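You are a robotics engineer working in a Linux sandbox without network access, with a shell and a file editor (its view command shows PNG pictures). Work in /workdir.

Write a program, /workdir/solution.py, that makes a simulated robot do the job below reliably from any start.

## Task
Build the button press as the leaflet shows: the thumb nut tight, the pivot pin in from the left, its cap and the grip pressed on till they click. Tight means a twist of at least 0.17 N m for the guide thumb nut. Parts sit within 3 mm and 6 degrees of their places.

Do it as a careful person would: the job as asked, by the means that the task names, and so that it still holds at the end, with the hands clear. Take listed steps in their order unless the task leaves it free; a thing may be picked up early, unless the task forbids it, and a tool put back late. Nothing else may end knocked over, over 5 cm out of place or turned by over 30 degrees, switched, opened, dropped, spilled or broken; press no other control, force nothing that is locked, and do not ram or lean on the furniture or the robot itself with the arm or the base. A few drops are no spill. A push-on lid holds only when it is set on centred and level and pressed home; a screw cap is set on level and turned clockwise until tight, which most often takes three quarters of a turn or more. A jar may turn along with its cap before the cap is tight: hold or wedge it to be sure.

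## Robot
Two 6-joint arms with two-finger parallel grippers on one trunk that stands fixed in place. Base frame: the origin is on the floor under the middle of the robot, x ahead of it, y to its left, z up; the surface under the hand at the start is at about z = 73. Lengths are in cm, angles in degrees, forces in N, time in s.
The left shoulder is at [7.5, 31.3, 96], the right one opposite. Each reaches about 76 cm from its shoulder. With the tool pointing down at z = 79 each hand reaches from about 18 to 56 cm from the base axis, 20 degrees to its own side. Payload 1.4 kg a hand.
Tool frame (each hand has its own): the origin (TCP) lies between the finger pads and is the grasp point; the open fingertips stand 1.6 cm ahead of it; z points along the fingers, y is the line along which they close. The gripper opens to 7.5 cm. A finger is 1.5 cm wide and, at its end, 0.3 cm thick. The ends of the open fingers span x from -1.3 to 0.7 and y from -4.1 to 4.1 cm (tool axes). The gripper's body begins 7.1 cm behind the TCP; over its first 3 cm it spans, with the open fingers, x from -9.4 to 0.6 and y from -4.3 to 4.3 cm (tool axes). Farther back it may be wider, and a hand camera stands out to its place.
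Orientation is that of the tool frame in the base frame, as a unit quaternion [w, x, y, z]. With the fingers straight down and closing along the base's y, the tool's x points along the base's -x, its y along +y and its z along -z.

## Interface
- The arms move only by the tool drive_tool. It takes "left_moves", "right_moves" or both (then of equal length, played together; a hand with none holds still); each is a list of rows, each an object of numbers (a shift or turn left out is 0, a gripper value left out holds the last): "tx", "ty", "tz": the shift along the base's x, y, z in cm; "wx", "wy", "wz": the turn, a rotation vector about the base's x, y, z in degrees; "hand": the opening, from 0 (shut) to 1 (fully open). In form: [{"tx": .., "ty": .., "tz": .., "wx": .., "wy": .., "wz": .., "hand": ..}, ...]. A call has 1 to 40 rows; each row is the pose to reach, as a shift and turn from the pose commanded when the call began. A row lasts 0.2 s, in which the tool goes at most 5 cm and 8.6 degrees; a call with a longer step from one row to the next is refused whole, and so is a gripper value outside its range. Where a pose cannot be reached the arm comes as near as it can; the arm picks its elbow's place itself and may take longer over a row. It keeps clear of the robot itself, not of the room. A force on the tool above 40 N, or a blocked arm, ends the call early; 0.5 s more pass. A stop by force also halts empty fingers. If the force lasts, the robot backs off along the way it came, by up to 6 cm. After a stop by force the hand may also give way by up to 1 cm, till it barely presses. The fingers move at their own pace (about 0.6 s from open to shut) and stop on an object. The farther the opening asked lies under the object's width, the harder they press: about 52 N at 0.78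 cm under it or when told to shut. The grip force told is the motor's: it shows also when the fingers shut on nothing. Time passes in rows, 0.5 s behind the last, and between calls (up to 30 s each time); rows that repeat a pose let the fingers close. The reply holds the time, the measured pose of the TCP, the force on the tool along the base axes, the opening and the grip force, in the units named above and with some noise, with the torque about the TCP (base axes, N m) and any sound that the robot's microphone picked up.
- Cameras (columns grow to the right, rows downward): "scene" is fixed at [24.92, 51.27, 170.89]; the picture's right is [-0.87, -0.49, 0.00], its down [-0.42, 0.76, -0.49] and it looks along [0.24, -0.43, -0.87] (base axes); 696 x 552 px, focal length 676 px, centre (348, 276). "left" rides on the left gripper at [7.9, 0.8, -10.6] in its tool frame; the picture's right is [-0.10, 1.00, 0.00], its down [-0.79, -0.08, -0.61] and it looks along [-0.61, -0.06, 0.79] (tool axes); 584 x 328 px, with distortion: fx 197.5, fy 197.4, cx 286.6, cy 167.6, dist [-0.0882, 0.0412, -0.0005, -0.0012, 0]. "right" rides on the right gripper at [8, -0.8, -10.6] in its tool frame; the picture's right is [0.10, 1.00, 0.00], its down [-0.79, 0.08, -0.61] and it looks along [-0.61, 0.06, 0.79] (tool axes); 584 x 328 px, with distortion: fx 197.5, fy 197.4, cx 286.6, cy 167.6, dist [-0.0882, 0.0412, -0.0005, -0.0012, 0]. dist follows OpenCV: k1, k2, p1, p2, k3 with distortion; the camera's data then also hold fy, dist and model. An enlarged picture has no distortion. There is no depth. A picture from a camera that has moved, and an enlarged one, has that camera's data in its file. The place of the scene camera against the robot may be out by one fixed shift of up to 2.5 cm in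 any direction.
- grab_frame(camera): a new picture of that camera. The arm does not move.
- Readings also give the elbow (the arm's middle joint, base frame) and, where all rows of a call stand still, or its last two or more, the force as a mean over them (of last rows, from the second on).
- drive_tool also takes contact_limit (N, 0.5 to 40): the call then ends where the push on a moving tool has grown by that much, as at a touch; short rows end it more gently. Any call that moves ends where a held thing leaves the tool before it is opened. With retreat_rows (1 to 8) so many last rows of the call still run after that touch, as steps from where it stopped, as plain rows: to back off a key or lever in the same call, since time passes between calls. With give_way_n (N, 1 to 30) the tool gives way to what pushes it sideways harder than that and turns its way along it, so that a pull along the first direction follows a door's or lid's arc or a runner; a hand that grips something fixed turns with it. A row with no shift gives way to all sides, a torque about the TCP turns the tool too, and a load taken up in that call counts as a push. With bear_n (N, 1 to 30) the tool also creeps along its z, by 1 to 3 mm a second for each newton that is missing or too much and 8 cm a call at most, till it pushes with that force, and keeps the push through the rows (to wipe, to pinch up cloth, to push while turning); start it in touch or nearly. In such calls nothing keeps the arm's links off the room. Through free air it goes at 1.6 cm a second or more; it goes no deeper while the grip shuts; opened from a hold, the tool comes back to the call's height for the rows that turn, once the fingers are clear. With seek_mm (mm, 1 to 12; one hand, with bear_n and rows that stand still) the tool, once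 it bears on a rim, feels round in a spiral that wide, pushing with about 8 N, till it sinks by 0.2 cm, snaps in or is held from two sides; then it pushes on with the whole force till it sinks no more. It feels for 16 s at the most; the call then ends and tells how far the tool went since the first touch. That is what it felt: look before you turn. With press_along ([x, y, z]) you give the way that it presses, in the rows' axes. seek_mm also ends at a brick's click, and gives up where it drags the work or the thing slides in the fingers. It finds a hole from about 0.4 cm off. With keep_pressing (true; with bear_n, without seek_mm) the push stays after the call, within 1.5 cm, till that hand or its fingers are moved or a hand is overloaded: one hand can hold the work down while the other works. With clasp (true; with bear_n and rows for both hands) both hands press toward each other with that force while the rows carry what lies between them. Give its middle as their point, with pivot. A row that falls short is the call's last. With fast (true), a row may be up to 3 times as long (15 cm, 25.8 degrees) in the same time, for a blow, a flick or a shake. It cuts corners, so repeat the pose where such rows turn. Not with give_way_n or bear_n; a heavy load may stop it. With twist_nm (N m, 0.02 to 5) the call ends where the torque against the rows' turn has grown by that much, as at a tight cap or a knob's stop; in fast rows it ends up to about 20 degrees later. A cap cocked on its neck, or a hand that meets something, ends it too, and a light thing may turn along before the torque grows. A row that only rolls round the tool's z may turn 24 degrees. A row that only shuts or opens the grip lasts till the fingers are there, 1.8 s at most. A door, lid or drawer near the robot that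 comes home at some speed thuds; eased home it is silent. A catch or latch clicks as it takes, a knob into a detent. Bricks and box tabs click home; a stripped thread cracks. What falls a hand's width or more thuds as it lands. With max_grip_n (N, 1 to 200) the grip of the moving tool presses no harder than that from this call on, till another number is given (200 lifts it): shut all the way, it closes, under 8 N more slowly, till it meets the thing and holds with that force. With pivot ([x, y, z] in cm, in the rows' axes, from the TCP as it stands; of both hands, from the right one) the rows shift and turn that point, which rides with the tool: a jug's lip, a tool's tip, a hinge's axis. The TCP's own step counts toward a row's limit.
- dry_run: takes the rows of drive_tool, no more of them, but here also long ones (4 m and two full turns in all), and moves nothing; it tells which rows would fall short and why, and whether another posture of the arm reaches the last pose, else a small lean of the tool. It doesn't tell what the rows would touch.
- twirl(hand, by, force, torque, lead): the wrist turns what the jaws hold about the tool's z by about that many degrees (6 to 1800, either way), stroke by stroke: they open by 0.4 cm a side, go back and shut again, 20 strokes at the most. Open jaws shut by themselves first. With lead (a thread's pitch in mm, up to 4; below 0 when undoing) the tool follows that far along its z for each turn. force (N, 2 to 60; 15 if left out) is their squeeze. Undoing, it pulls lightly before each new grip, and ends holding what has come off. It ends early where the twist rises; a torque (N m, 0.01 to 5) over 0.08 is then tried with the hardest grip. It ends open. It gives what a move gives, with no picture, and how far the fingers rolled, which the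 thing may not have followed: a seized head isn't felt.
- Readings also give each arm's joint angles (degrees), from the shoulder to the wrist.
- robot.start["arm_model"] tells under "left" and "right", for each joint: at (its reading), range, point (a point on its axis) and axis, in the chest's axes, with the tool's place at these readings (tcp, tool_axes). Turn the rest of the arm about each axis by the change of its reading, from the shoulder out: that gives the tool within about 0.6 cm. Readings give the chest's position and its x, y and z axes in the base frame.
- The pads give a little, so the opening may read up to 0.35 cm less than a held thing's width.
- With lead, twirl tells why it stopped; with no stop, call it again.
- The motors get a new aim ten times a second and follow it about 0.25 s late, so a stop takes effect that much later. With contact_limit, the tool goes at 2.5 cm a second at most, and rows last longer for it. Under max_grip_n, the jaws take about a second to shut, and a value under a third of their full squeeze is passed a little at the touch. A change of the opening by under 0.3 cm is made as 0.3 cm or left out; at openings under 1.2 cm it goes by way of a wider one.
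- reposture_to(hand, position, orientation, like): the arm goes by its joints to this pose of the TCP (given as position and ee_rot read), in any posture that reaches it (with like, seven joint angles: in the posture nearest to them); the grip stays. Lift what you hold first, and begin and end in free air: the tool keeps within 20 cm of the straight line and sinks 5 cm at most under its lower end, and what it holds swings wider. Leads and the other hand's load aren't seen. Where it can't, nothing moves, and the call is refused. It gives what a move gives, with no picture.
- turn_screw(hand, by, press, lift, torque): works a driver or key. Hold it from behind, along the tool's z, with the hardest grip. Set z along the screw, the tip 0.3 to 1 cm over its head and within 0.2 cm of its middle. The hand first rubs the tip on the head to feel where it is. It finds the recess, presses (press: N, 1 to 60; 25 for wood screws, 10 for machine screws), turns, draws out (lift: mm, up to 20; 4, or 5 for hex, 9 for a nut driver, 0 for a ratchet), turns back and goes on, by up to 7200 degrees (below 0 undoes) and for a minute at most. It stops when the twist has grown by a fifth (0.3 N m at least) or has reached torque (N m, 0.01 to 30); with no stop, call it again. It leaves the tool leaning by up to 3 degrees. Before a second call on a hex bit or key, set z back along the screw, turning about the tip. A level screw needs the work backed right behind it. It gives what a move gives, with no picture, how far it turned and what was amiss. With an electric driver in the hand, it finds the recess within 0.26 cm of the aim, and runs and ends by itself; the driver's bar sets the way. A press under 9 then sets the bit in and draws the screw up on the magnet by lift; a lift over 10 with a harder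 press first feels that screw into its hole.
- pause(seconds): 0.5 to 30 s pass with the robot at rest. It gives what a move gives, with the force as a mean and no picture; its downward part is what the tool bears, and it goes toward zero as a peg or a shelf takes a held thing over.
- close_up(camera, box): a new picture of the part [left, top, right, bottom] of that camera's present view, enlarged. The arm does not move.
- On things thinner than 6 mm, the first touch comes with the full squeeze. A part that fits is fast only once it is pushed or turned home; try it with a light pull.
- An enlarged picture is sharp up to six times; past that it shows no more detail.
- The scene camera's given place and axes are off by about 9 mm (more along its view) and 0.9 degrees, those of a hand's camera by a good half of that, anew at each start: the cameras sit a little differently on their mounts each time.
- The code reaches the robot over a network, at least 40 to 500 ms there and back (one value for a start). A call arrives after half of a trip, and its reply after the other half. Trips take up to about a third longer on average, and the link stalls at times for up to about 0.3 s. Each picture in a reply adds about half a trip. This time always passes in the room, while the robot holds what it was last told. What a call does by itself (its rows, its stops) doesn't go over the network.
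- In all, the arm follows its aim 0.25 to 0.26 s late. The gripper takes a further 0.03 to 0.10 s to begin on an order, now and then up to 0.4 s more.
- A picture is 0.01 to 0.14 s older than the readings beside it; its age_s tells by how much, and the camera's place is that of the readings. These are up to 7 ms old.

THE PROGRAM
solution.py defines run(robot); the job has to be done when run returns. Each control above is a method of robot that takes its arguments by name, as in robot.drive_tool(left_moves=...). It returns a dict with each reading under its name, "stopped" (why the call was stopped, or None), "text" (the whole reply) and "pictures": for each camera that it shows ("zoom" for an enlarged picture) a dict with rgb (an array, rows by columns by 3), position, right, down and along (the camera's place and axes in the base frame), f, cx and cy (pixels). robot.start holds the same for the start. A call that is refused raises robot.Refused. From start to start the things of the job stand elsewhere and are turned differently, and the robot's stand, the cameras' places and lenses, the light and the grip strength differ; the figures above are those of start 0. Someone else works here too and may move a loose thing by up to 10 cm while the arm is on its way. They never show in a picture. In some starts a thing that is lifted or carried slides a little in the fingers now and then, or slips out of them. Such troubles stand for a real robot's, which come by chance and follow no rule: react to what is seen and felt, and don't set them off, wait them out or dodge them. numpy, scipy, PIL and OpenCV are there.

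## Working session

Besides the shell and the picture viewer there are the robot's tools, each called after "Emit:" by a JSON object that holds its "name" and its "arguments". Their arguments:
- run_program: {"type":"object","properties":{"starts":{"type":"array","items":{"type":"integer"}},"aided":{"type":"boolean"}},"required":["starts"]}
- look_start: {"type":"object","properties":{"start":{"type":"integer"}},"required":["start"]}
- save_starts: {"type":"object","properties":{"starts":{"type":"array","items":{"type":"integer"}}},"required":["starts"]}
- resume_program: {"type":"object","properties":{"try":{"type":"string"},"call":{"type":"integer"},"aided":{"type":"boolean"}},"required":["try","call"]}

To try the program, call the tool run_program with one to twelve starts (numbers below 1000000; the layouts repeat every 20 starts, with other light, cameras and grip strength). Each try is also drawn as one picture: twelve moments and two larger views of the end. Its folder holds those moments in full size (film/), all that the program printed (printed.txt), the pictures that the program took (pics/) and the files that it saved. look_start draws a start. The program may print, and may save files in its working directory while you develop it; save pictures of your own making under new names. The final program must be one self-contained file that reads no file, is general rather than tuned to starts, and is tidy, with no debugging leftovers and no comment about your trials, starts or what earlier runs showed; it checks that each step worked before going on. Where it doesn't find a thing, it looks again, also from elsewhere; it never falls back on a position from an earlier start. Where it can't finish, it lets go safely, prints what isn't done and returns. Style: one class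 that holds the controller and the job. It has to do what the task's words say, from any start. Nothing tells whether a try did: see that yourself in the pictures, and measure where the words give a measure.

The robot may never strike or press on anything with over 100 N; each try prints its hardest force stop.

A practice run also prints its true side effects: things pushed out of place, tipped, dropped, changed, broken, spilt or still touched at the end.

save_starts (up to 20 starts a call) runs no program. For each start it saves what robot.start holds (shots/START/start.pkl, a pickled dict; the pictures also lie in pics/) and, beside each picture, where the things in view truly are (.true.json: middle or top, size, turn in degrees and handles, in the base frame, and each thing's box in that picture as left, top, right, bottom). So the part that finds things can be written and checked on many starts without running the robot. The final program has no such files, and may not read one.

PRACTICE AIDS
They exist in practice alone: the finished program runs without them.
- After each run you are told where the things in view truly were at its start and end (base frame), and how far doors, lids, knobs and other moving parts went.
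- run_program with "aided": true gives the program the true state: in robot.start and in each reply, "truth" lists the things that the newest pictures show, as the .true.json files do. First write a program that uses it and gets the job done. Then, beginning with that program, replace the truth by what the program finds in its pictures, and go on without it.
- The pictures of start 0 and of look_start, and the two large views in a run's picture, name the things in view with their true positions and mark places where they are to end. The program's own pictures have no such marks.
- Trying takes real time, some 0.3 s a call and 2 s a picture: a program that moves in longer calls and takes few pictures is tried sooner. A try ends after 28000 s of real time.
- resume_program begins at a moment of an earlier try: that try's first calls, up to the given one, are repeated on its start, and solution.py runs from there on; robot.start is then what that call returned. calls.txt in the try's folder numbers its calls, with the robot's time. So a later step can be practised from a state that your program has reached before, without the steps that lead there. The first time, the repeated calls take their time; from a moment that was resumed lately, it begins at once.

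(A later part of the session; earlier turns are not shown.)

```bash
cd /workdir; cat src/e_find.py
```

```text
    # ------------------------------------------------------------ finding things

    def overviews(self, near=None):
        """Whole views of the table: the scene camera's first, then the hands' of what has been seen the least."""
        area = WORK_AREA + Z
        unseen = np.ones(len(area)) if near is None else np.exp(-nearest(area, near) / 12)
        view = self.look('scene')
        for _ in range(8):
            yield view
            solids = self.cover(view['name'], [*self.loose, *([] if view['name'] == 'scene' else ['arms'])])['solids']
            unseen = unseen * np.where(self.open_to(view, area, solids), .03, 1)
            solids, choices = self.cover('scene', [*self.loose, *self.seated, 'arms'])['solids'], []
            for point in self.random.choice(area, 14, p=unseen / unseen.sum()):
                hand = 'left' if point[1] > self.random.normal() * 12 else 'right'
                for q in self.viewpoints(hand, point, (28, 42), 300, ['arm'])[:6]:
                    guess = dict(self.lens_of(hand), camera=forward(hand, q) @ self.mount(hand))
                    choices.append((unseen @ self.open_to(guess, area, solids), hand, q))
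            if choices:
                _, hand, q = max(choices, key=lambda choice: choice[0])
                self.clear_of(hand, q)
                self.travel(hand, q, FULL_GAP)
                view = self.look(hand)

    def lens_of(self, name):
        lens = self.lens[name]
        return dict(name=name, f=lens['f'], centre=np.array([lens['cx'], lens['cy']]), size=np.array(lens['rgb'].shape[1::-1]))

    @staticmethod
    def open_to(view, points, solids):
        """Which points a view shows well."""
        eye = view['camera'][:3, 3]
        good = in_view(view, points, 25) & (np.linalg.norm(points - eye, axis=1) < view['f'] / 4.2)
        if view['name'] in SIDE:
            good &= project(view, points)[:, 1] < .62 * view['size'][1]
        good[good] = ~hidden(points[good], eye, solids, 1.5)
        return good

    def patches(self, view, tint, height):
        """The middles of the largest patches of a tint that a view shows, taken to be that high over the table."""
        mask = cv2.morphologyEx(np.uint8(tints(view['rgb'], view['white'])[tint]), cv2.MORPH_OPEN, np.ones((5, 5)))
        _, _, stats, middles = cv2.connectedComponentsWithStats(mask)
        points = on_level(view, middles[1 + np.argsort(-stats[1:, 4])], self.level() + height)
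        return points[on_table(points)]

    def spot_frame(self, view):
        """The frame's pose as a view shows it and a closer view of it, or None. Its size there tells how far off it is."""
        view, trust = self.covered(view, 'frame', *self.seated), trust_of(3, 3, 3, .7, .7, 6)
        for centre in self.patches(view, 'green', 9)[:2]:
            centres = on_level(view, project(view, centre), centre[2] + np.array([[-6], [-3], [0], [3], [6]]))
            poses = pose(turn(2, np.arange(0, 360, 8)), centres[:, None] - 9 * Z) @ shift(-1.5, -5.5, 0)
            match = search(FRAME_SHAPE, poses.reshape(-1, 4, 4), view, 6, trust, (0, 4, 8), tries=12)
            near = self.covered(self.look(view['name'], apply(match.pose, (1, 4, 10)), 18), 'frame', *self.seated)
            ray = match.pose[:3, 3] - near['camera'][:3, 3]
            match = search(FRAME_SHAPE, shift(np.outer([0, -.02, .02], ray)) @ match.pose, near, 1, trust, (0, 4, 8), cell=3)
            shown, whole = ((edges[:, 2] > ARM[2][0]).sum() for edges in (
                outline(FRAME_SHAPE, match.pose, near), outline(FRAME_SHAPE, match.pose, dict(near, cover=NOTHING), -999)))
            if match.score > LIKELY and shown > .5 * whole:  # the base alone does not tell which way it faces
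                return match.pose, near

    def find_frame(self):
        for view in self.overviews():
            T, near = self.spot_frame(view) or (None, None)
            if T is None:
                continue
            if self.frame_anchor is None:
                self.frame_anchor = pose(turn(2, heading(T[:3, 0])), [*T[:2, 3], TABLE])
            else:
                self.unsettle_frame(2, 5, T)
            if self.see_frame(near, 2., T):
                return
        raise Trouble('the frame is nowhere to be seen')

    def fixtures_in(self, view):
        """The large things beyond the work that a view shows, such as the leaflet's stand, as tall boxes."""
        xs, ys = np.arange(58., 96), np.arange(-84., 84)
        grid = np.stack([*np.meshgrid(xs, ys), np.full((len(ys), len(xs)), self.level())], -1)
        busy = cv2.remap(clutter(view, .5 * scale_of(view)), np.float32(project(view, grid)), None, cv2.INTER_LINEAR) > BUSY
        busy &= ~hidden(grid.reshape(-1, 3), view['camera'][:3, 3], self.cover(view['name'])['solids'], 2.).reshape(busy.shape)
        busy = cv2.morphologyEx(np.uint8(busy), cv2.MORPH_CLOSE, np.ones((3, 3)))
        _, labels, stats, _ = cv2.connectedComponentsWithStats(cv2.morphologyEx(busy, cv2.MORPH_OPEN, np.ones((4, 4))))
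        strips = ((stats[:, 4] > 140)[labels] & (labels > 0)).reshape(-1, 6, len(xs)).any(1)
        fronts = grey_opening(np.where(strips.any(1), xs[strips.argmax(1)], 120), 3)
        return [box_of((x - 1, 130), (y - 1.5, y + 6.5), (TABLE, TABLE + 27)) for x, y in zip(fronts, ys[::6]) if x < 120]

    def see_surroundings(self):
        """Finds the table's front edge and the large things on it."""
        view, edge = self.covered(self.look('scene')), join(wire([(0, -60, 0), (0, 45, 0)], 1.))
        lines = [fit(edge, shift(x, 0, self.level()), view, trust_of(1, .01, .01, .01, .01, 1), (3, 2, 1)) for x in range(18, 33)]
        self.front = max([18] + [line.pose[0, 3] for line in lines if line.score > .4])
        self.fixtures = self.fixtures_in(view)

    def hints(self, view, near):
        """Points at which a view shows something small and unknown: the plainest first, or the nearest to some points."""
        view, scale = self.covered(view, *([] if near is None else ['frame'])), scale_of(view)
        busy = clutter(view, .7 * scale)
        peaks = np.argwhere((busy == cv2.dilate(busy, np.ones((int(2.5 * scale) | 1,) * 2))) & (busy > BUSY))
        points = on_level(view, peaks[:, ::-1], self.level() + 1)
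        depth = -distance(points, self.fixtures_in(view))
        rank = -busy[tuple(peaks.T)] if near is None else nearest(points, near) / 100
        order = np.argsort((depth > 0) + rank)
        sharp = np.linalg.norm(points - view['camera'][:3, 3], axis=1) < view['f'] / 3.6
        likely = on_table(points, 0 if near is None else 6) & (depth < 7) & sharp & (points[:, 0] > self.front)
        points = points[order][likely[order]]
        return points[~hidden(points, view['camera'][:3, 3], view['cover']['solids'], .5)]

    def ground(self, view, point):
        """The height of what a thing rests on where a view shows the point."""
        for x, y, (_, top) in (ARM, PLATE, WOOD):
            local = apply(inverse(self.frame()), on_level(view, project(view, point), self.level() + top + 1))
            if x[0] < local[0] < x[1] and y[0] < local[1] < y[1]:
                return self.level() + top
        return self.level()

    def match_at(self, name, view, point, rests):
        """The worth and the pose of the best match of a part that rests in one of these ways where a view shows the point."""
        part, middle, fits = PARTS[name], middle_of(name), []
        for rest in rests:
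            centre = on_level(view, project(view, point), apply(rest, middle)[2])
            yaws = [0] if is_round(name, rest) else np.arange(0, 180 if name == 'block' else 360, 12 - size_of(name) // 3)
            poses = shift(centre * [1, 1, 0]) @ pose(turn(2, yaws)) @ rest
            trust = level_trust(rest, 1, .01 if len(yaws) == 1 else 8)
            match = search(part.shape, poses, view, .5 * size_of(name) + 1, trust, middle, True, 3, 3 if len(yaws) == 1 else 6)
            swings = [[swung(match.pose, core_of(name).mean(0), half + a) for a in (0, -4, 4)]
                      for half in (0, 180) if len(yaws) > 1 and match.score > .3]
            matches = [match] + [search(part.shape, swing, view, 1.5, trust, middle, True) for swing in swings]
            fits += [(self.worth(name, match, view) * self.credit(name, match, view), levelled(rest, match.pose))
                     for match in matches]
        return max(fits, key=lambda found: found[0])

    def credit(self, name, match, view):
        """How far a new match is believed: less if it is much hidden, stands in a pattern or borrows the frame's edges."""
        part, T = PARTS[name], match.pose
        if match.score < .3:
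            return 0.
        whole = len(outline(part.shape, T, dict(view, cover=NOTHING), -999))
        if name in IN_BLOCK and T[2, 2] > .9:
            return min(1, 2 * match.count / whole)
        crowd = crowding(view, apply(T, corners_of(part.boxes)), self.level())
        borrowed = shared_edges(view, part.shape, T, FRAME_SHAPE, self.frame())
        return min(1, 1.25 * match.count / whole) * min(1, 1.15 - 2.5 * crowd) * min(1, 1.1 - borrowed)

    def worth(self, name, match, view):
        """A match's score: less if its colour is wrong or it sticks in the frame, more for the coil, which never fits closely."""
        core = apply(match.pose, core_of(name))
        tint = max(tint_share(view, core, TINT.get(name, 'grey')), .5 * tint_share(view, core, 'grey') * (name == 'cap'))
        inside = distance(apply(match.pose, [box.pose[:3, 3] for box in PARTS[name].boxes] + [(0, -15, 1)] * (name == 'lever')),
                          boxes_at(self.frame(), FRAME_BOXES)).min() < 0
        return match.score * min(1, tint / .6, match.count / 40, 1 - .5 * inside) * (1.25 if name == 'spring' else 1)

    def identify(self, camera, points, rests, on_frame=False):
        """Looks closely at points and takes note of the things there; rests tells how each that is sought may rest."""
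        eye, found = self.camera(camera)[:3, 3], []
        for point in points:
            sure = {name: T for name, (worth, T) in self.sort_out(found).items() if worth > SURE}
            if len(sure) == len(rests):
                break
            if any(hidden(point[None], eye, moved(T, PARTS[name].shape)['solids'], .6)[0] for name, T in sure.items()):
                continue
            near = self.covered(self.look(camera, point, 12 if {'lever', 'block'} & set(rests) - set(sure) else 8))
            column, row = project(near, point).astype(int)
            reach = int(3.5 * near['f'] / np.linalg.norm(point - eye))
            shown = tints(near['rgb'][max(row - reach, 0):row + reach, max(column - reach, 0):column + reach], near['white'])
            ground = shift(0, 0, self.ground(near, point) if on_frame else self.level())
            found += [(*self.match_at(name, near, point, ground @ rests[name]), name) for name in rests
                      if shown[TINT.get(name, 'grey')].sum() > .02 * reach ** 2]
        for name, (worth, self.loose[name]) in self.sort_out(found).items():
            if name != 'block' and (on_frame or camera in SIDE or worth < .55):
                self.unsure.append(name)
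                self.faint.add(name)

    def sort_out(self, found):
        """Of matches (worth, pose, name), the best likely one of each thing such that no two overlap."""
        chosen, taken = {}, [box for name, T in self.loose.items() if name != 'block' for box in boxes_at(T, PARTS[name].boxes)]
        for worth, T, name in sorted(found, key=lambda entry: -entry[0] * size_of(entry[2]) ** .15):
            refuted = any(other == name and np.linalg.norm(point - T[:3, 3]) < 1.5 for other, point in self.refuted)
            if (worth > LIKELY and name not in chosen and not refuted and T[0, 3] > self.front
                    and distance(apply(T, core_of(name)), taken).min() > .1):
                chosen[name] = worth, T
                taken += boxes_at(T, PARTS[name].boxes)
        return chosen

    def missing(self):
        known = [*self.loose, *self.seated, *(name for name, _ in self.held.values())]
        return [name for name in PARTS if name not in known]

    def whereabouts(self, any_way):
        """Where the missing things were last seen, if they may lie in any way."""
        return [self.last_seen.get(name, WORK_AREA.mean(0)) for name in self.missing()] if any_way else None

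    def seek(self, view, near=None):
        """Takes note of the missing things that a view shows: as they are laid out, or lying in any way near some points."""
        camera, eye = view['name'], view['camera'][:3, 3]
        if 'block' in self.missing():
            points = self.patches(view, 'yellow', 2)
            points = points[~hidden(points, eye, self.cover(camera)['solids'], .5)]
            self.identify(camera, points[:5], dict(block=RESTS['block'][:1]))
        standing = {name: [shift(0, 0, rise)] for name, rise in IN_BLOCK.items() if name in self.missing()}
        if standing and 'block' in self.loose:
            holes = apply(self.loose['block'], BLOCK_HOLES)
            self.identify(camera, holes[in_view(view, holes)], standing)
        rests = {name: RESTS[name][:1 if near is None else None] for name in self.missing()
                 if name != 'block' and (near is not None or name not in IN_BLOCK)}
        if rests:
            self.identify(camera, self.hints(view, near)[:20 + 3 * len(rests)], rests, near is not None)

    def shows(self, view, name):
        """Whether a loose thing's place is open to a view."""
        points = apply(self.loose[name], core_of(name))
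        points = points[points[:, 2] >= np.median(points[:, 2])]
        solids = self.cover(view['name'], [name, 'block', *IN_BLOCK])['solids']
        return (in_view(view, points, 10) & ~hidden(points, view['camera'][:3, 3], solids, .8)).mean() > .8

    def glance(self, view):
        """Checks the loose things that a view shows, and forgets those that are gone."""
        for name in [name for name in self.loose if self.shows(view, name)]:
            T = self.loose[name]
            seen = self.see_loose(name, T, self.look(view['name'], apply(T, middle_of(name)), 3 + .6 * size_of(name)), 1.5)
            if seen is not None:
                self.loose[name] = levelled(T, seen)
            elif name not in self.faint:
                self.forget(name)

    def forget(self, name):
        """Takes note that a thing is not where it was."""
        self.last_seen[name] = apply(self.place_of(name), middle_of(name))
        self.held = {hand: load for hand, load in self.held.items() if load[0] != name}
        self.fast.discard(name)
        self.focus_on(None)
        for places in (self.loose, self.seated):
            places.pop(name, None)

    def refute(self, name):
        """Takes note that what looked like a part is something else."""
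        self.refuted.append((name, self.loose.pop(name)[:3, 3]))

    def doubt(self, name):
        """Has a loose part looked for anew; not at the same place, if it was never plainly seen there."""
        (self.refute if name in self.faint else self.forget)(name)

    def check_frame(self):
        """Makes sure of the frame's place, and finds it anew if it has been moved."""
        if not self.see_frame(self.look('scene', apply(self.frame(), (1, 4, 10)), 18), 2.):
            self.find_frame()

    def survey(self):
        """Makes sure of the places of the frame and of all loose things."""
        self.park_both()
        self.check_frame()
        self.glance(self.look('scene'))
        for name in set(self.missing()) & set(self.last_seen) & self.tried:
            if np.linalg.norm(self.last_seen[name] - apply(self.frame() @ PARTS[name].seat, middle_of(name))) < 5:
                self.seated[name] = PARTS[name].seat
                with suppress(Lost):
                    self.see_seated(name)
                self.park_both()
        for any_way in (False, True)[set(self.missing()) <= set(self.last_seen):]:
            for view in self.overviews(self.whereabouts(any_way)) if self.missing() else ():
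                self.seek(view, self.whereabouts(any_way))
                if view['name'] == 'scene' and not any_way and set(self.missing()) & set(ALIKE):
                    self.unsure += [name for name in ALIKE if name in self.loose and name not in self.unsure]
                while self.unsure:
                    self.inspect_loose(self.unsure.pop(), any_way)
                if not self.missing():
                    break
        self.refuted = []
        if self.missing():
            raise Trouble(f'the {self.missing()[0]} is nowhere to be seen')

    def view_from_near(self, point, marks, without=()):
        """Puts a hand where its camera sees a point, and most marks, obliquely from near; returns the hand."""
        solids, choices = self.cover('scene', [*without, 'arms'])['solids'], []
        for distances, hand in product(((17, 32), (30, 48)), SIDE):
            for q in self.viewpoints(hand, point, distances, 700, ['arm'])[:50] if len(choices) < 20 or distances[0] < 20 else ():
                eye = (forward(hand, q) @ self.mount(hand))[:3, 3]
                cost = 4 * hidden(marks, eye, solids, .4).mean() + abs(angle(eye - point, Z) - 50) / 50
                cost += np.linalg.norm(eye - point) / 20
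                choices.append((cost + np.abs(q - self.joints(hand)).max() / 200 + self.random.random() / 5, hand, q))
        if not choices:
            raise Trouble('there is no room to look from near')
        _, hand, q = min(choices, key=lambda choice: choice[0])
        self.clear_of(hand, q)
        self.travel(hand, q, FULL_GAP)
        return hand

    def inspect_loose(self, name, any_way):
        """Makes sure from near that a part is there, that it is not a missing one of like size, and which way up it lies."""
        T = self.loose[name]
        point = apply(T, middle_of(name))
        try:
            hand = self.view_from_near(point, apply(T, core_of(name))[::3], [name])
        except Trouble:
            return self.refute(name)
        view = self.covered(self.look(hand, point, 3.5 + .6 * size_of(name)), name)
        ground = shift(0, 0, self.ground(view, point))
        rests = {other: list(ground @ RESTS[other][:None if any_way else 1]) for other in ALIKE
                 if other in self.missing() and name in ALIKE}
        as_found = [shift(point * [-1, -1, 0]) @ T] * (not any_way or name in IN_BLOCK)
        rests[name] = as_found + list(ground @ RESTS[name]) * any_way
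        worth, seen, best = max(((*self.match_at(other, view, point, rests[other]), other) for other in rests),
                                key=lambda found: found[0])
        if worth < LIKELY or best != name:
            self.refute(name)
        if worth > LIKELY:
            self.loose[best] = seen
```

```bash
cd /workdir; cat src/g_haul.py
```

```text
    # ------------------------------------------------------------ hauling the frame to where both hands can work on it

    def in_the_way(self, frames, name):
        """How near a loose part comes to the base of the frame at each of its poses."""
        corners = corners_of(boxes_at(self.loose[name], PARTS[name].boxes))
        corners[:, 2] = self.level() + 2
        return distance(apply(inverse(frames), np.unique(corners.round(1), axis=0)), [box_of(*WOOD[:2], (-9, 20))]).min(-1)

    def haul_way(self):
        """Stances on the frame's way home: clear of what must stay, and past as few loose parts as may be."""
        start = stance_of(self.frame())
        staying = [*self.fixtures, *boxes_at(self.loose['block'], PARTS['block'].boxes),
                   box_of((0, TABLE_FRONT), (-99, 99), (0, 99))]
        parts = [name for name in self.loose if name != 'block']

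        def costs(ways):
            stances = np.concatenate([np.linspace(ways[:, i], ways[:, i + 1], 8, axis=1) for i in range(3)], 1)
            frames = frame_at(stances, self.level())
            tight = np.maximum(3 - distance(apply(frames, BASE_RIM), staying, 3.).min(-1), 0)
            swept = sum(np.clip(4 - self.in_the_way(frames, name).min(1), 0, 1.5) for name in parts)
            far = np.maximum(np.hypot(stances[..., 0] - 6, 30 - np.abs(stances[..., 1])) - 52, 0).mean(1)
            off = np.c_[ways[:, -1, :2] - HOME[:2], wrap(ways[:, -1, 2] - HOME[2])] / HOME_SPREAD
            length = np.linalg.norm(np.diff(ways, axis=1) * STANCE_CM, axis=2).sum(1)
            return (tight ** 3).mean(1) * 3 + tight.max(1) + swept + far / 3 + (2 * off ** 4 + off ** 2).sum(1) + length / 8

        swing, found = wrap(HOME[2] - start[2]), []
        for degrees in [swing, swing, swing - 360 * np.sign(swing) * (abs(swing) > 140)]:
            way = np.linspace(start, [*HOME[:2], start[2] + degrees], 4)
            for width in (8, 6, 5, 4, 3, 2, 2, 1, 1):
                steps = self.random.normal(size=(150, 4, 3)) * self.random.random((150, 4, 1))
                ways = way + steps * width / STANCE_CM * [[0], [1], [1], [.4]]
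                ways[0] = way
                cost = costs(ways)
                way = ways[cost.argmin()]
            found.append((cost.min(), way))
        way = min(found, key=lambda entry: entry[0])[1]
        marks = np.r_[0, np.cumsum(np.linalg.norm(np.diff(way, axis=0) * STANCE_CM, axis=1) + 1e-9)]
        return np.array([np.interp(np.linspace(0, marks[-1], 2 + int(marks[-1])), marks, column) for column in way.T]).T

    def haul_loads(self, hand, frames, grasp):
        """For each step between poses of the frame: the easiest wrench on it, and its share of what the hand bears."""
        feet = apply(frames, FEET)
        wrenches, efforts = [], []
        for before, T, at, to in zip(frames, frames @ grasp, feet, feet[1:]):
            q = joints_for(hand, T)[0]
            forces = np.r_[[-Z], Z - FRICTION * unit(to - at)]
            arms = np.r_[[apply(before, FRAME_MIDDLE + .8 * Y)], at] - T[:3, 3]
            choices = -FOOT_LOADS @ np.c_[forces, np.cross(arms, forces) / 100]
            J = jacobian(hand, q, (0, 0, 0))
            leads = np.degrees(choices @ np.r_[np.degrees(J[:3]) / 100, J[3:]] / STIFFNESS)
            shares = np.c_[leads / MOST_LEAD, choices[:, 3:] @ T[:3, :3] / GRASP_BEARS]
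            effort = (shares ** 6).sum(1) ** (1 / 6) + (self.spare_angle(hand, q + leads) < 0)
            wrenches.append(choices[effort.argmin()])
            efforts.append(effort.min())
        return np.array(wrenches), np.array(efforts)

    def haul_grasp(self, way):
        """The hand and the grasp on the frame that take it farthest along a way with ease, and how many stances that is."""
        frames, plans = frame_at(way[:41], self.level()), []
        for hand in SIDE:
            q, spare = self.reach(hand, frames[:, None] @ HAUL_GRASPS)
            q_back, spare_back = self.reach(hand, frames[0] @ HAUL_GRASPS @ shift(0, 0, -4))
            able = np.logical_and.accumulate((spare > 3) & (np.abs(q[..., 4]) < 65) & (spare_back > 2))
            others = self.obstacles(hand, ['arm', 'frame'])
            for i in np.flatnonzero(able[1]):
                if self.room(hand, np.array([q[0, i], q_back[i]]), 7., boxes_at(frames[0], FRAME_BOXES))[0].min() > .3:
                    count = np.logical_and.accumulate(able[:, i] & (self.room(hand, q[:, i], 7., others)[1] > 1)).sum()
                    if count > 1:
                        some, steps = frames[:count:2] if count > 2 else frames[:2], np.arange(1, count)
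                        efforts = np.repeat(self.haul_loads(hand, some, HAUL_GRASPS[i])[1], 2)
                        worst = np.maximum.accumulate(np.resize(np.r_[efforts, efforts[-1]], count - 1))
                        cost = worst + 1.5 * np.maximum(worst - .85, 0) + 2.5 * (1 / steps - 1 / len(way))
                        cost += self.random.random() / 20
                        plans.append((cost.min(), hand, HAUL_GRASPS[i], steps[cost.argmin()] + 1))
        if not plans:
            raise Trouble('no hand reaches the frame')
        return min(plans, key=lambda plan: plan[0])[1:]

    def haul(self, way):
        """Takes the frame by its top, bears part of its weight and slides it some way."""
        hand, grasp, count = self.haul_grasp(way)
        before = self.frame()
        q = self.reach(hand, before @ grasp @ shift(0, 0, -4))[0]
        self.clear_of(hand, q)
        self.travel(hand, q, 7.)
        if not self.look_at_frame(hand, apply(before, (0, 3, 17)), 11, 1.) or np.abs(between(before, self.frame())).max() > 2.5:
            return
        self.slide(hand, self.frame() @ grasp, 1.)
        self.settle(hand, self.frame() @ grasp, within=.2)
        self.set_gap(hand, 0, max_grip_n=200)
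        if abs(self.gap[hand] - 3.75) < .5:
            self.drag(hand, way[:count] + np.outer(.7 ** np.arange(count), stance_gap(way[0], stance_of(self.frame()))))
        self.follow(hand, self.joints(hand)[None], free=False)
        self.set_gap(hand, FULL_GAP)
        self.slide(hand, self.tool(hand) @ shift(0, 0, -3), 1., free=False)

    def drag(self, hand, way):
        """Slides the held frame through stances, aiming farther ahead where it lags."""
        grasp, level = inverse(self.frame()) @ self.tool(hand), self.level()
        wrenches = self.haul_loads(hand, frame_at(way, level), grasp)[0]
        rows = [(0, wrenches[0] * share) for share in (.3, .6, .85)] + list(enumerate(wrenches, 1))
        rows += rows[-1:] * 5
        ahead, here = np.zeros(3), way[0]
        for first in range(0, len(rows), 7):
            steps, loads = map(np.array, zip(*rows[first:first + 7]))
            done = self.push(hand, frame_at(way[steps] + ahead, level) @ grasp, (0, 0, 0), loads[:, :3], loads[:, 3:])
            T = self.tool(hand)
            R = turn(2, heading(T[:3, 1]) - heading(grasp[:3, 1]))
            here = stance_of(pose(R, T[:3, 3] - R @ grasp[:3, 3]))
            behind = stance_gap(here, way[steps[-1]])
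            if not done or np.linalg.norm(behind * STANCE_CM) > 4.5 or self.gap[hand] < 3:
                break
            ahead += .6 * behind
        if done:
            easing = np.outer([.6, .3, 0], loads[-1])
            self.push(hand, self.tool(hand), (0, 0, 0), easing[:, :3], easing[:, 3:])
        self.unsettle_frame(1.5, 5, frame_at(here, level))

    def clear_away(self, name, keep_off):
        """Sets a loose part down at a free place where it is easy to take."""
        if self.overturned(name):
            return self.tumble(name)
        _, hand, grasp, skew, place = self.plan(name, 0, keep_off)
        if self.take(hand, name, grasp, skew):
            self.set_down(hand, place, keep_off)

    def bring_home(self):
        """Brings the frame to where both hands can work on it, and first clears its way."""
        way = None
        for _ in range(25):
            here = stance_of(self.frame())
            if (np.abs(stance_gap(here, HOME)) < .8 * HOME_SPREAD).all():
                return
            if way is None or np.linalg.norm(stance_gap(here, way) * STANCE_CM, axis=1).min() > 3.5:
                way = self.haul_way()
            way = way[np.linalg.norm(stance_gap(here, way) * STANCE_CM, axis=1).argmin():]
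            if len(way) < 3:
                return
            frames = frame_at(way, self.level())
            hindering = [name for name in self.loose if name != 'block' and self.hinders(frames, name)]
            try:
                if hindering:
                    self.clear_away(hindering[0], [box for T in frames[::-2] for box in boxes_at(T, FRAME_BOXES[:1])])
                else:
                    self.haul(way)
            except Trouble as trouble:
                self.recover(trouble)
            self.survey()
        raise Trouble('the frame could not be brought within reach')

    def hinders(self, frames, name):
        near = self.in_the_way(frames, name)
        return near.min() < min(2.5, near[0] - .3) or near[-1] < 2.5
```

```bash
cd /workdir; cat src/h_job.py
```

```text
    # ------------------------------------------------------------ the steps of the leaflet

    def leave(self, hand, seat):
        """Makes sure that the held part is at its seat, and leaves it there."""
        self.sight(hand, seat, self.off_seat(hand, seat)[2])
        if np.hypot(*self.off_seat(hand, seat)[:2]) > .5:
            raise Trouble(f'the {self.held[hand][0]} is beside its place')
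        self.release(hand)

    def release(self, hand):
        name = self.held[hand][0]
        self.let_go(hand)
        self.seated[name] = inverse(self.frame()) @ self.work() @ PARTS[name].seat
        self.slide(hand, self.tool(hand) @ shift(0, 0, -2.5), .6)

    def insert(self, name):
        """Puts a part into its hole or over its stud."""
        hand, seat = self.fetch(name)
        self.approach(hand, seat, PARTS[name].depth)
        self.enter(hand, seat, PARTS[name].depth)
        if not self.lower(hand, seat, RELEASE.get(name, 0.), 4, twist=4 * (name == 'guide')):
            raise Trouble(f'the {name} sticks')
        self.leave(hand, seat)

    def put_spring(self, name):
        hand, seat = self.fetch(name)
        self.approach(hand, seat, 0)
        self.lay(hand, seat, .2, .7)
        self.lower(hand, seat, 0, 1, 1.5)
        self.leave(hand, seat)

    def put_ram(self, name):
        """The ram passes through the spring, wherever that stands, and takes it along to the bush's bore."""
        hand, seat = self.fetch(name)
        self.focus_on('spring')
        self.approach(hand, seat, PARTS[name].depth)
        self.align(hand, seat, 10.2, .15)
        for _ in range(4):
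            self.align(hand, seat, 9.5, .07)
            inward = np.clip(between(self.work() @ seat, self.frame() @ seat)[:2], -.3, .3)
            keys = (3, .3, 8.8, 0), (3, 1, 8.3, .5), (1, 1, 8.3, .5)
            off = self.stroke(hand, seat, [(rows, *share * inward, z, 0, 0, 0, 0, 0, -press) for rows, share, z, press in keys])
            if 8.5 < off[2] < 8.9 and np.hypot(*off[:2]) < .6:
                self.lower(hand, seat @ shift(*inward, 0), 8.2, 2, 1.)
            seen, off = self.sight(hand, seat, 8.2), self.off_seat(hand, seat)
            if seen and off[2] < 8.7 and np.hypot(*off[:2]) < .45:
                break
            self.draw_back(hand, seat, 10.2)
            self.unsettle_focus(1)
            self.watch_seat(hand, seat, PARTS[name].depth, True)
        else:
            raise Trouble('the ram does not go into the spring')
        self.draw_back(hand, seat, 7.8)
        self.focus_on(None)
        self.align(hand, seat, 7.2, .07)
        self.stroke(hand, seat, [(5, 0, 0, 5.5, 0, 0, 0, 0, 0, -1.5)])
        if not self.lower(hand, seat, .3, 4, 2):
            raise Trouble('the ram sticks')
        self.leave(hand, seat)

    def put_lever(self, name):
        """The lever dips into the fork with one edge first, and is laid down with its hole in line with the fork's."""
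        hand, seat = self.fetch(name)
        self.approach(hand, seat, PARTS[name].depth)

        def dip(side, keys):
            return self.stroke(hand, seat, [(rows, side * x, 0, z, 0, side * lean, 0, side * push, 0, -press)
                                            for rows, x, z, lean, push, press in keys])

        for side in (1, -1) * 3:
            self.align(hand, seat, 2.9, .08)
            off = dip(side, [(3, -.25, 2.9, 12, 0, 0), (4, -.25, 2.15, 12, 0, 1), (1, -.25, 2.15, 12, 0, 1)])
            level = 2.15 - max(off[2] - 2.25, 0)
            off = dip(side, [(2, -.25, level, 12, 0, 1.5), (4, 0, level - .1, 12, 1.2, 1.5),
                             (5, 0, level - .4, 0, .6, 1), (2, 0, level - .5, 0, 0, 1)])
            if off[2] < 2.1 and abs(off[0]) < .4 and self.lower(hand, seat, .6, 2, 1.):
                self.lay(hand, seat, .14, 0)
                return self.leave(hand, seat)
            self.slide(hand, self.over_seat(hand, seat, 3.2), .4, free=False)
        raise Trouble('the lever does not go into the fork')

    def put_cap(self, name):
        """The left hand keeps the pin's head against the fork while the right one puts the cap on its end."""
        hand, seat = self.fetch(name)
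        self.approach(hand, seat, PARTS[name].depth)
        self.align(hand, seat, 1.7, .1)
        across = self.frame()[:3, 0]
        self.brace('left', 'pin', across, 32)
        for _ in range(3):
            self.push('left', shift(.3 * across) @ self.tool('left'), PINCH, np.outer([2, 3.5, 3.5], across))
            backed = self.tool('left')
            self.enter(hand, seat, PARTS[name].depth)
            self.lower(hand, seat, .1)
            self.press(hand, -across, 'left', across, lambda force: force - 2, (12, 20, 27))
            if not self.snapped():
                self.sight(hand, seat, 0)
            off = self.off_seat(hand, seat)
            if self.snapped() or max(np.hypot(*off[:2]), (backed - self.tool('left'))[:3, 3] @ across + off[2]) < .5:
                self.release(hand)
                return self.unhand('left')
            self.slide(hand, self.over_seat(hand, seat, 2), .4, free=False)
        raise Trouble('the cap does not go on the pin')

    def put_grip(self, name):
        """The rod gives way to the lightest touch, so the grip can't feel its way: it is aimed anew till it slides on."""
        hand, seat = self.fetch(name)
        mouth = PARTS[name].depth
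        self.focus_on('lever')
        self.approach(hand, seat, mouth)
        for attempt in range(12):
            self.align(hand, seat, mouth + .35, .05)
            aim = self.random.normal(size=2) * .07 * (attempt > 1)
            height = self.stroke(hand, seat, [(rows, *aim, mouth - 1, 0, 0, 0, 0, 0, 0) for rows in (6, 2)])[2]
            if height < mouth - .45 and self.sight(hand, seat, height) and np.hypot(*self.off_seat(hand, seat)[:2]) < .5:
                self.lower(hand, seat, 0, 2)
            if self.off_seat(hand, seat)[2] < 1.5:
                return self.leave(hand, seat)
            self.draw_back(hand, seat, mouth + .6)
            if attempt % 3 == 2:
                self.watch_seat(hand, seat, mouth, True)
        raise Trouble('the grip does not go on the rod')

    def unhand(self, hand):
        self.follow(hand, self.joints(hand)[None], free=False)
        self.set_gap(hand, self.gap[hand] + 1.4)
        self.slide(hand, self.tool(hand) @ shift(0, 0, -2.5), .6)

    def snap_cap(self):
        """Squeezes the pin's head and the cap in one hand. They barely fit, so one finger first leans on the head."""
        turns = tool_axes(*np.meshgrid([90, -90], np.arange(-60, 76, 5.))).reshape(-1, 3, 3)
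        grasps = pose(turns, PIVOT + .2 * X) @ shift(-PINCH)
        worths = {hand: self.grasp_worth(hand, grasps, FULL_GAP, ['pin', 'cap', 'arm']) for hand in SIDE}
        hand, grasp = self.best_of(worths, grasps)
        side = -np.sign(grasp[0, 1])
        finger = shift(0, side * FULL_GAP / 2, FINGERTIP[2])
        start = grasp @ nudge(finger, np.array([0, .3 * side, -2.4, 10 * side, 0, 0])) @ inverse(finger)
        self.go_over(hand, start, FULL_GAP, 1.5)
        self.slide(hand, self.frame() @ start, .5)
        self.see_frame(self.look(hand, apply(self.frame(), PIVOT), 7))
        self.settle(hand, self.frame() @ start, finger[:3, 3], within=.12)
        keys = [(4, .3, 1, 10, 0, 0), (3, -.2, 1, 10, 3, 0), (2, -.2, 1, 10, 3, 0),
                (5, -.2, .8, 0, 2.5, 0), (4, -.15, 0, 0, 1, 1.5)]
        self.trace(hand, self.frame() @ grasp @ finger, finger,
                   [(rows, 0, side * out, -back, side * lean, 0, 0, 0, -side * push, ahead)
                    for rows, out, back, lean, push, ahead in keys])
        if between(self.frame() @ grasp, self.tool(hand))[2] > -.8:
            self.follow(hand, self.joints(hand)[None], free=False)
            self.set_gap(hand, 0, max_grip_n=200)
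            self.note(self.robot.pause(seconds=.5))
            self.set_gap(hand, FULL_GAP)
        self.slide(hand, self.tool(hand) @ shift(0, 0, -3), .5, free=False)
        return self.snapped()

    def snap_grip(self):
        """One hand pushes the grip along the rod while the other holds the base down, lest the frame tip."""
        back = -self.place_of('grip')[:3, 2]
        knob = self.seated['grip'] @ KNOB_GRASPS
        ends = []
        for hand in SIDE:
            pushes = self.grasp_worth(hand, knob, KNOB.width + 1.2, ['grip', 'arm'], back, 48)
            holds = self.grasp_worth(OTHER[hand], BASE_HOLDS @ shift(0, 0, -.5), 0, ['arm'], -Z, 42)
            qs = self.reach(OTHER[hand], self.frame() @ BASE_HOLDS)[0]
            for i in np.argsort(-pushes)[:20]:
                boxes = self.arm_boxes(hand, self.reach(hand, self.frame() @ knob[i])[0])
                to_links = distance(arm_balls(OTHER[hand], qs), boxes).min(1) - LINK_RADIUS
                worth = holds * np.clip(np.minimum(self.room(OTHER[hand], qs, 0, boxes)[1], to_links) / 3, 0, 1)
                ends.append((pushes[i] + worth.max(), hand, knob[i], BASE_HOLDS[worth.argmax()]))
        _, hand, grasp, hold = max(ends, key=lambda end: end[0])
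        helper = OTHER[hand]
        self.park(hand)
        self.go_over(helper, hold, 0, 2)
        self.slide(helper, self.frame() @ hold @ shift(0, 0, -.2), .5)
        self.push(helper, self.frame() @ hold, FINGERTIP, np.outer([1, 3, 3], -Z))
        self.go_over(hand, grasp, KNOB.width + 1.4, 2.5, False)
        self.close_on(hand, grasp, KNOB.width)
        self.press(hand, back, helper, -Z, lambda force: np.minimum(1.3 * force - 7, 29), (22, 27, 31, 35, 39, 43))
        self.unhand(hand)
        self.slide(helper, shift(0, 0, 2.5) @ self.tool(helper), .6)
        return self.snapped()

    def centre_lever(self):
        """The lever has play in the fork; fingers that close on its ball from both sides set it straight."""
        grasps = PARTS['grip'].seat @ KNOB_GRASPS
        grasps, aside = grasps[np.abs(grasps[:, 0, 1]) > .99], 0.
        for attempt in range(5):
            self.see_seated('grip')
            off = apply(self.seated['grip'], middle_of('grip'))[0]
            if abs(off) < .14 + .03 * attempt:
                return
            aside -= off * .8 * (attempt > 0)
            worths = {hand: self.grasp_worth(hand, grasps, KNOB.width + 2.2, ['grip', 'arm']) for hand in SIDE}
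            hand, grasp = self.best_of(worths, shift(aside * X) @ grasps)
            self.park(OTHER[hand])
            self.go_over(hand, grasp, KNOB.width + 2.2, 2.5)
            self.close_on(hand, grasp, KNOB.width, 15)
            self.unhand(hand)
        raise Trouble('the lever does not stay straight')

    def nut_strokes(self):
        """The hand, and its grasps on the nut from the start of a stroke to its end."""
        T, plans = self.frame() @ PARTS['nut'].seat @ shift(0, 0, .25), []
        for hand in SIDE:
            cost = self.costs(hand, 'nut', T, GRASPS['nut'], True)
            for count in range(4, 12):
                worst = np.max([np.roll(cost, -k, 1) for k in range(count + 1)], 0) + np.abs(TILTS)[:, None] / 90 - count / 6
                tilt, spin = np.unravel_index(worst.argmin(), worst.shape)
                plans.append((worst.min(), hand, TILTS[tilt], spin * 10 - 180 + np.arange(2 * count, -1, -1) * 5.))
        cost, hand, tilt, spins = min(plans, key=lambda plan: plan[0])
        if not np.isfinite(cost):
            raise Trouble('there is no room to turn the nut')
        return hand, inverse(self.frame()) @ T @ grasp_poses(PARTS['nut'], np.full(len(spins), tilt), spins)

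    def tighten_nut(self):
        """Turns the nut down stroke by stroke till it twice stands a twist well over the one asked for."""
        hand, grasps = self.nut_strokes()
        wide = PARTS['nut'].width + .8
        self.go_over(hand, grasps[-1], wide + .4, 2.5)
        self.slide(hand, self.frame() @ grasps[-1], .6)
        stops = 0
        for stroke in range(int(3600 / (5 * len(grasps)))):
            qs = self.reach(hand, self.frame() @ grasps)[0]
            back = forward(hand, self.aims_for(hand, np.r_[self.joints(hand)[None], qs[::-2], qs[:1]])[0])
            self.drive({hand: back}, {hand: np.r_[[wide] * (len(back) - 1), 0]}, max_grip_n=50 if stops else 25)
            if abs(self.gap[hand] - PARTS['nut'].width) > .45:
                break
            done = self.follow(hand, qs[1:], free=False, twist_nm=FIRM_TWIST if stops else .15)
            early = np.linalg.norm(between(self.frame() @ grasps[-1], self.tool(hand))[3:]) > 2.5 * len(grasps) - 5
            stops = 0 if done else stops + (early or not stops)
            if stops > 2:
                break
            if stroke % 8 == 7:
                self.see_frame(self.look(hand, apply(self.frame(), STUD), 9))
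        self.unhand(hand)
        return stops > 2

    def see_seated(self, name):
        """Looks at a part that was left at its seat and tells whether it sits well; one that is gone is forgotten."""
        part, marks = PARTS[name], apply(self.place_of(name), core_of(name))
        point = apply(self.place_of(name), np.array(part.hold) * [0, 0, 1])
        marks = np.r_[[point], marks[distance(marks, boxes_at(self.frame(), FRAME_BOXES)) > .1]]
        self.focus_on(name)
        sightings = 0
        for _ in range(4):
            hand = self.view_from_near(point, marks, [*self.seated])
            if not self.look_at_frame(hand, point, 15 if name == 'grip' else 9, 1.):
                self.check_frame()
                point = apply(self.place_of(name), np.array(part.hold) * [0, 0, 1])
            elif self.see_focus(hand, point, 3.5 + .2 * size_of(name), 1.2):
                sightings += 1
                off = between(part.seat, self.seated[name])
                well = -.6 < off[2] < SEATED_BELOW.get(name, .3) and np.hypot(*off[:2]) < SEATED_WITHIN.get(name, .25)
                if well or sightings > 1:
                    break
        self.focus_on(None)
        if not sightings:
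            self.forget(name)
            raise Lost(f'the {name} is not at its place')
        return well

    def to_do(self):
        return [name for name in STEPS if name not in self.fast]

    def clicked(self, name):
        return name in ('cap', 'grip') and name in self.seated and self.snapped()

    def do_step(self):
        """Puts the next part on, checks it and makes it fast."""
        name = self.to_do()[0]
        met = MEETS.get(name)
        if met and name not in self.seated and name in self.tried and not self.see_seated(met):
            self.fast.discard(met)
            return
        self.tried.add(name)
        if not (self.clicked(name) or name in self.seated and self.see_seated(name)):
            self.heard = ''
            dict(spring=self.put_spring, ram=self.put_ram, lever=self.put_lever, cap=self.put_cap,
                 grip=self.put_grip).get(name, self.insert)(name)
            if not (self.clicked(name) or self.see_seated(name)):
                raise Trouble(f'the {name} does not sit well')
        fasten = dict(nut=self.tighten_nut, cap=self.snap_cap, grip=self.snap_grip).get(name)
        if fasten and not self.clicked(name) and not fasten():
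            raise Trouble(f'the {name} is not fast')
        if met:
            self.seated[met] = PARTS[met].seat
        if name == 'grip':
            self.park_both()
            self.centre_lever()
            self.fast.discard('die')  # it only stands in its hole, so the snap may have jolted it
        self.fast.add(name)
        self.heard, self.failed = '', {hand: [] for hand in SIDE}

    def recover(self, trouble):
        print('Trying again, as', trouble)
        for hand in SIDE:
            self.failed[hand].append(self.tool(hand))
        self.free_hands()

    def free_hands(self):
        self.focus_on(None)
        for hand in SIDE:
            if hand in self.held and self.withdraw(hand):
                self.set_down(hand)
            elif self.gripping(hand):
                self.unhand(hand)

    def draw_back(self, hand, seat, height):
        """Moves the held part along a seat's axis to that height."""
        way = (self.work() @ seat)[:3, 2] * (height - self.off_seat(hand, seat)[2])
        self.slide(hand, shift(way) @ self.tool(hand), .4, free=False)
        self.check_load(hand)

    def withdraw(self, hand):
        """Draws the held part out of its seat, if it is in it; one that will not come out is left there."""
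        name = self.held[hand][0]
        part = PARTS[name]
        for attempt in range(4):
            off = self.off_seat(hand, part.seat)
            if np.hypot(*off[:2]) > 2.8 or not -1.5 < off[2] < part.depth + .7 * (not attempt):
                return True
            if attempt == 2:
                self.rock(hand, inverse(self.work()) @ self.load(hand), -4)
            self.draw_back(hand, part.seat, part.depth + 1)
        self.release(hand)
        return False

    def take_bearings(self):
        """Finds the frame and learns the arms' errors from it, which is void if it is moved meanwhile."""
        self.state, self.spread, self.frame_anchor = 0 * FIRST_DOUBT, np.diag(FIRST_DOUBT ** 2), None
        self.find_frame()
        self.park_both()
        self.see_frame(self.look('scene', apply(self.frame(), (1, 4, 10)), 20), 6.)
        self.see_surroundings()
        before = inverse(self.camera('scene')) @ self.frame()
        for hand in sorted(SIDE, key=lambda hand: -SIDE[hand] * self.frame()[1, 3]):
            self.calibrate(hand)
            self.park_both()
        self.check_frame()
        if np.linalg.norm(between(self.camera('scene') @ before, self.frame())[[0, 1, 5]] * STANCE_CM) > 1.5:
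            raise Trouble('the frame has been moved')

    def get_ready(self):
        """Finds the frame, what stands around and the parts."""
        self.fixtures = [box_of((TABLE_FRONT, 120), (-40, 25), (TABLE, TABLE + 24))]
        self.park_both()
        self.persist(self.take_bearings, remedy=self.park_both)
        self.see_surroundings()
        self.persist(self.survey)
        self.see_surroundings()

    def persist(self, task, *arguments, remedy=None):
        """Does a task, and after trouble frees the hands, looks around and tries again."""
        trouble = None
        for _ in range(6):
            try:
                if trouble:
                    self.recover(trouble)
                    (remedy or self.survey)()
                return task(*arguments)
            except Trouble as new:
                trouble = new
        raise trouble

    def assemble(self):
        """Does the steps in their order; the frame is brought home first, and again if someone moves it."""
        stance = np.zeros(3)
        for _ in range(2 * len(STEPS)):
            if not self.to_do():
                break
            self.persist(self.survey)
            if np.linalg.norm(stance_gap(stance, stance_of(self.frame())) * STANCE_CM) > 5 and 'lever' not in self.seated:
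                with suppress(Trouble):
                    self.bring_home()
                stance = stance_of(self.frame())
            self.persist(self.do_step)

    def build(self):
        try:
            self.get_ready()
            self.assemble()
        except Trouble as trouble:
            print('Stopped, as', trouble)
            with suppress(Trouble):
                self.free_hands()
        print('Not done: ' + ', '.join(self.to_do()) if self.to_do() else 'The press is built.')
        self.park_both()


def run(robot):
    PressBuilder(robot).build()
```

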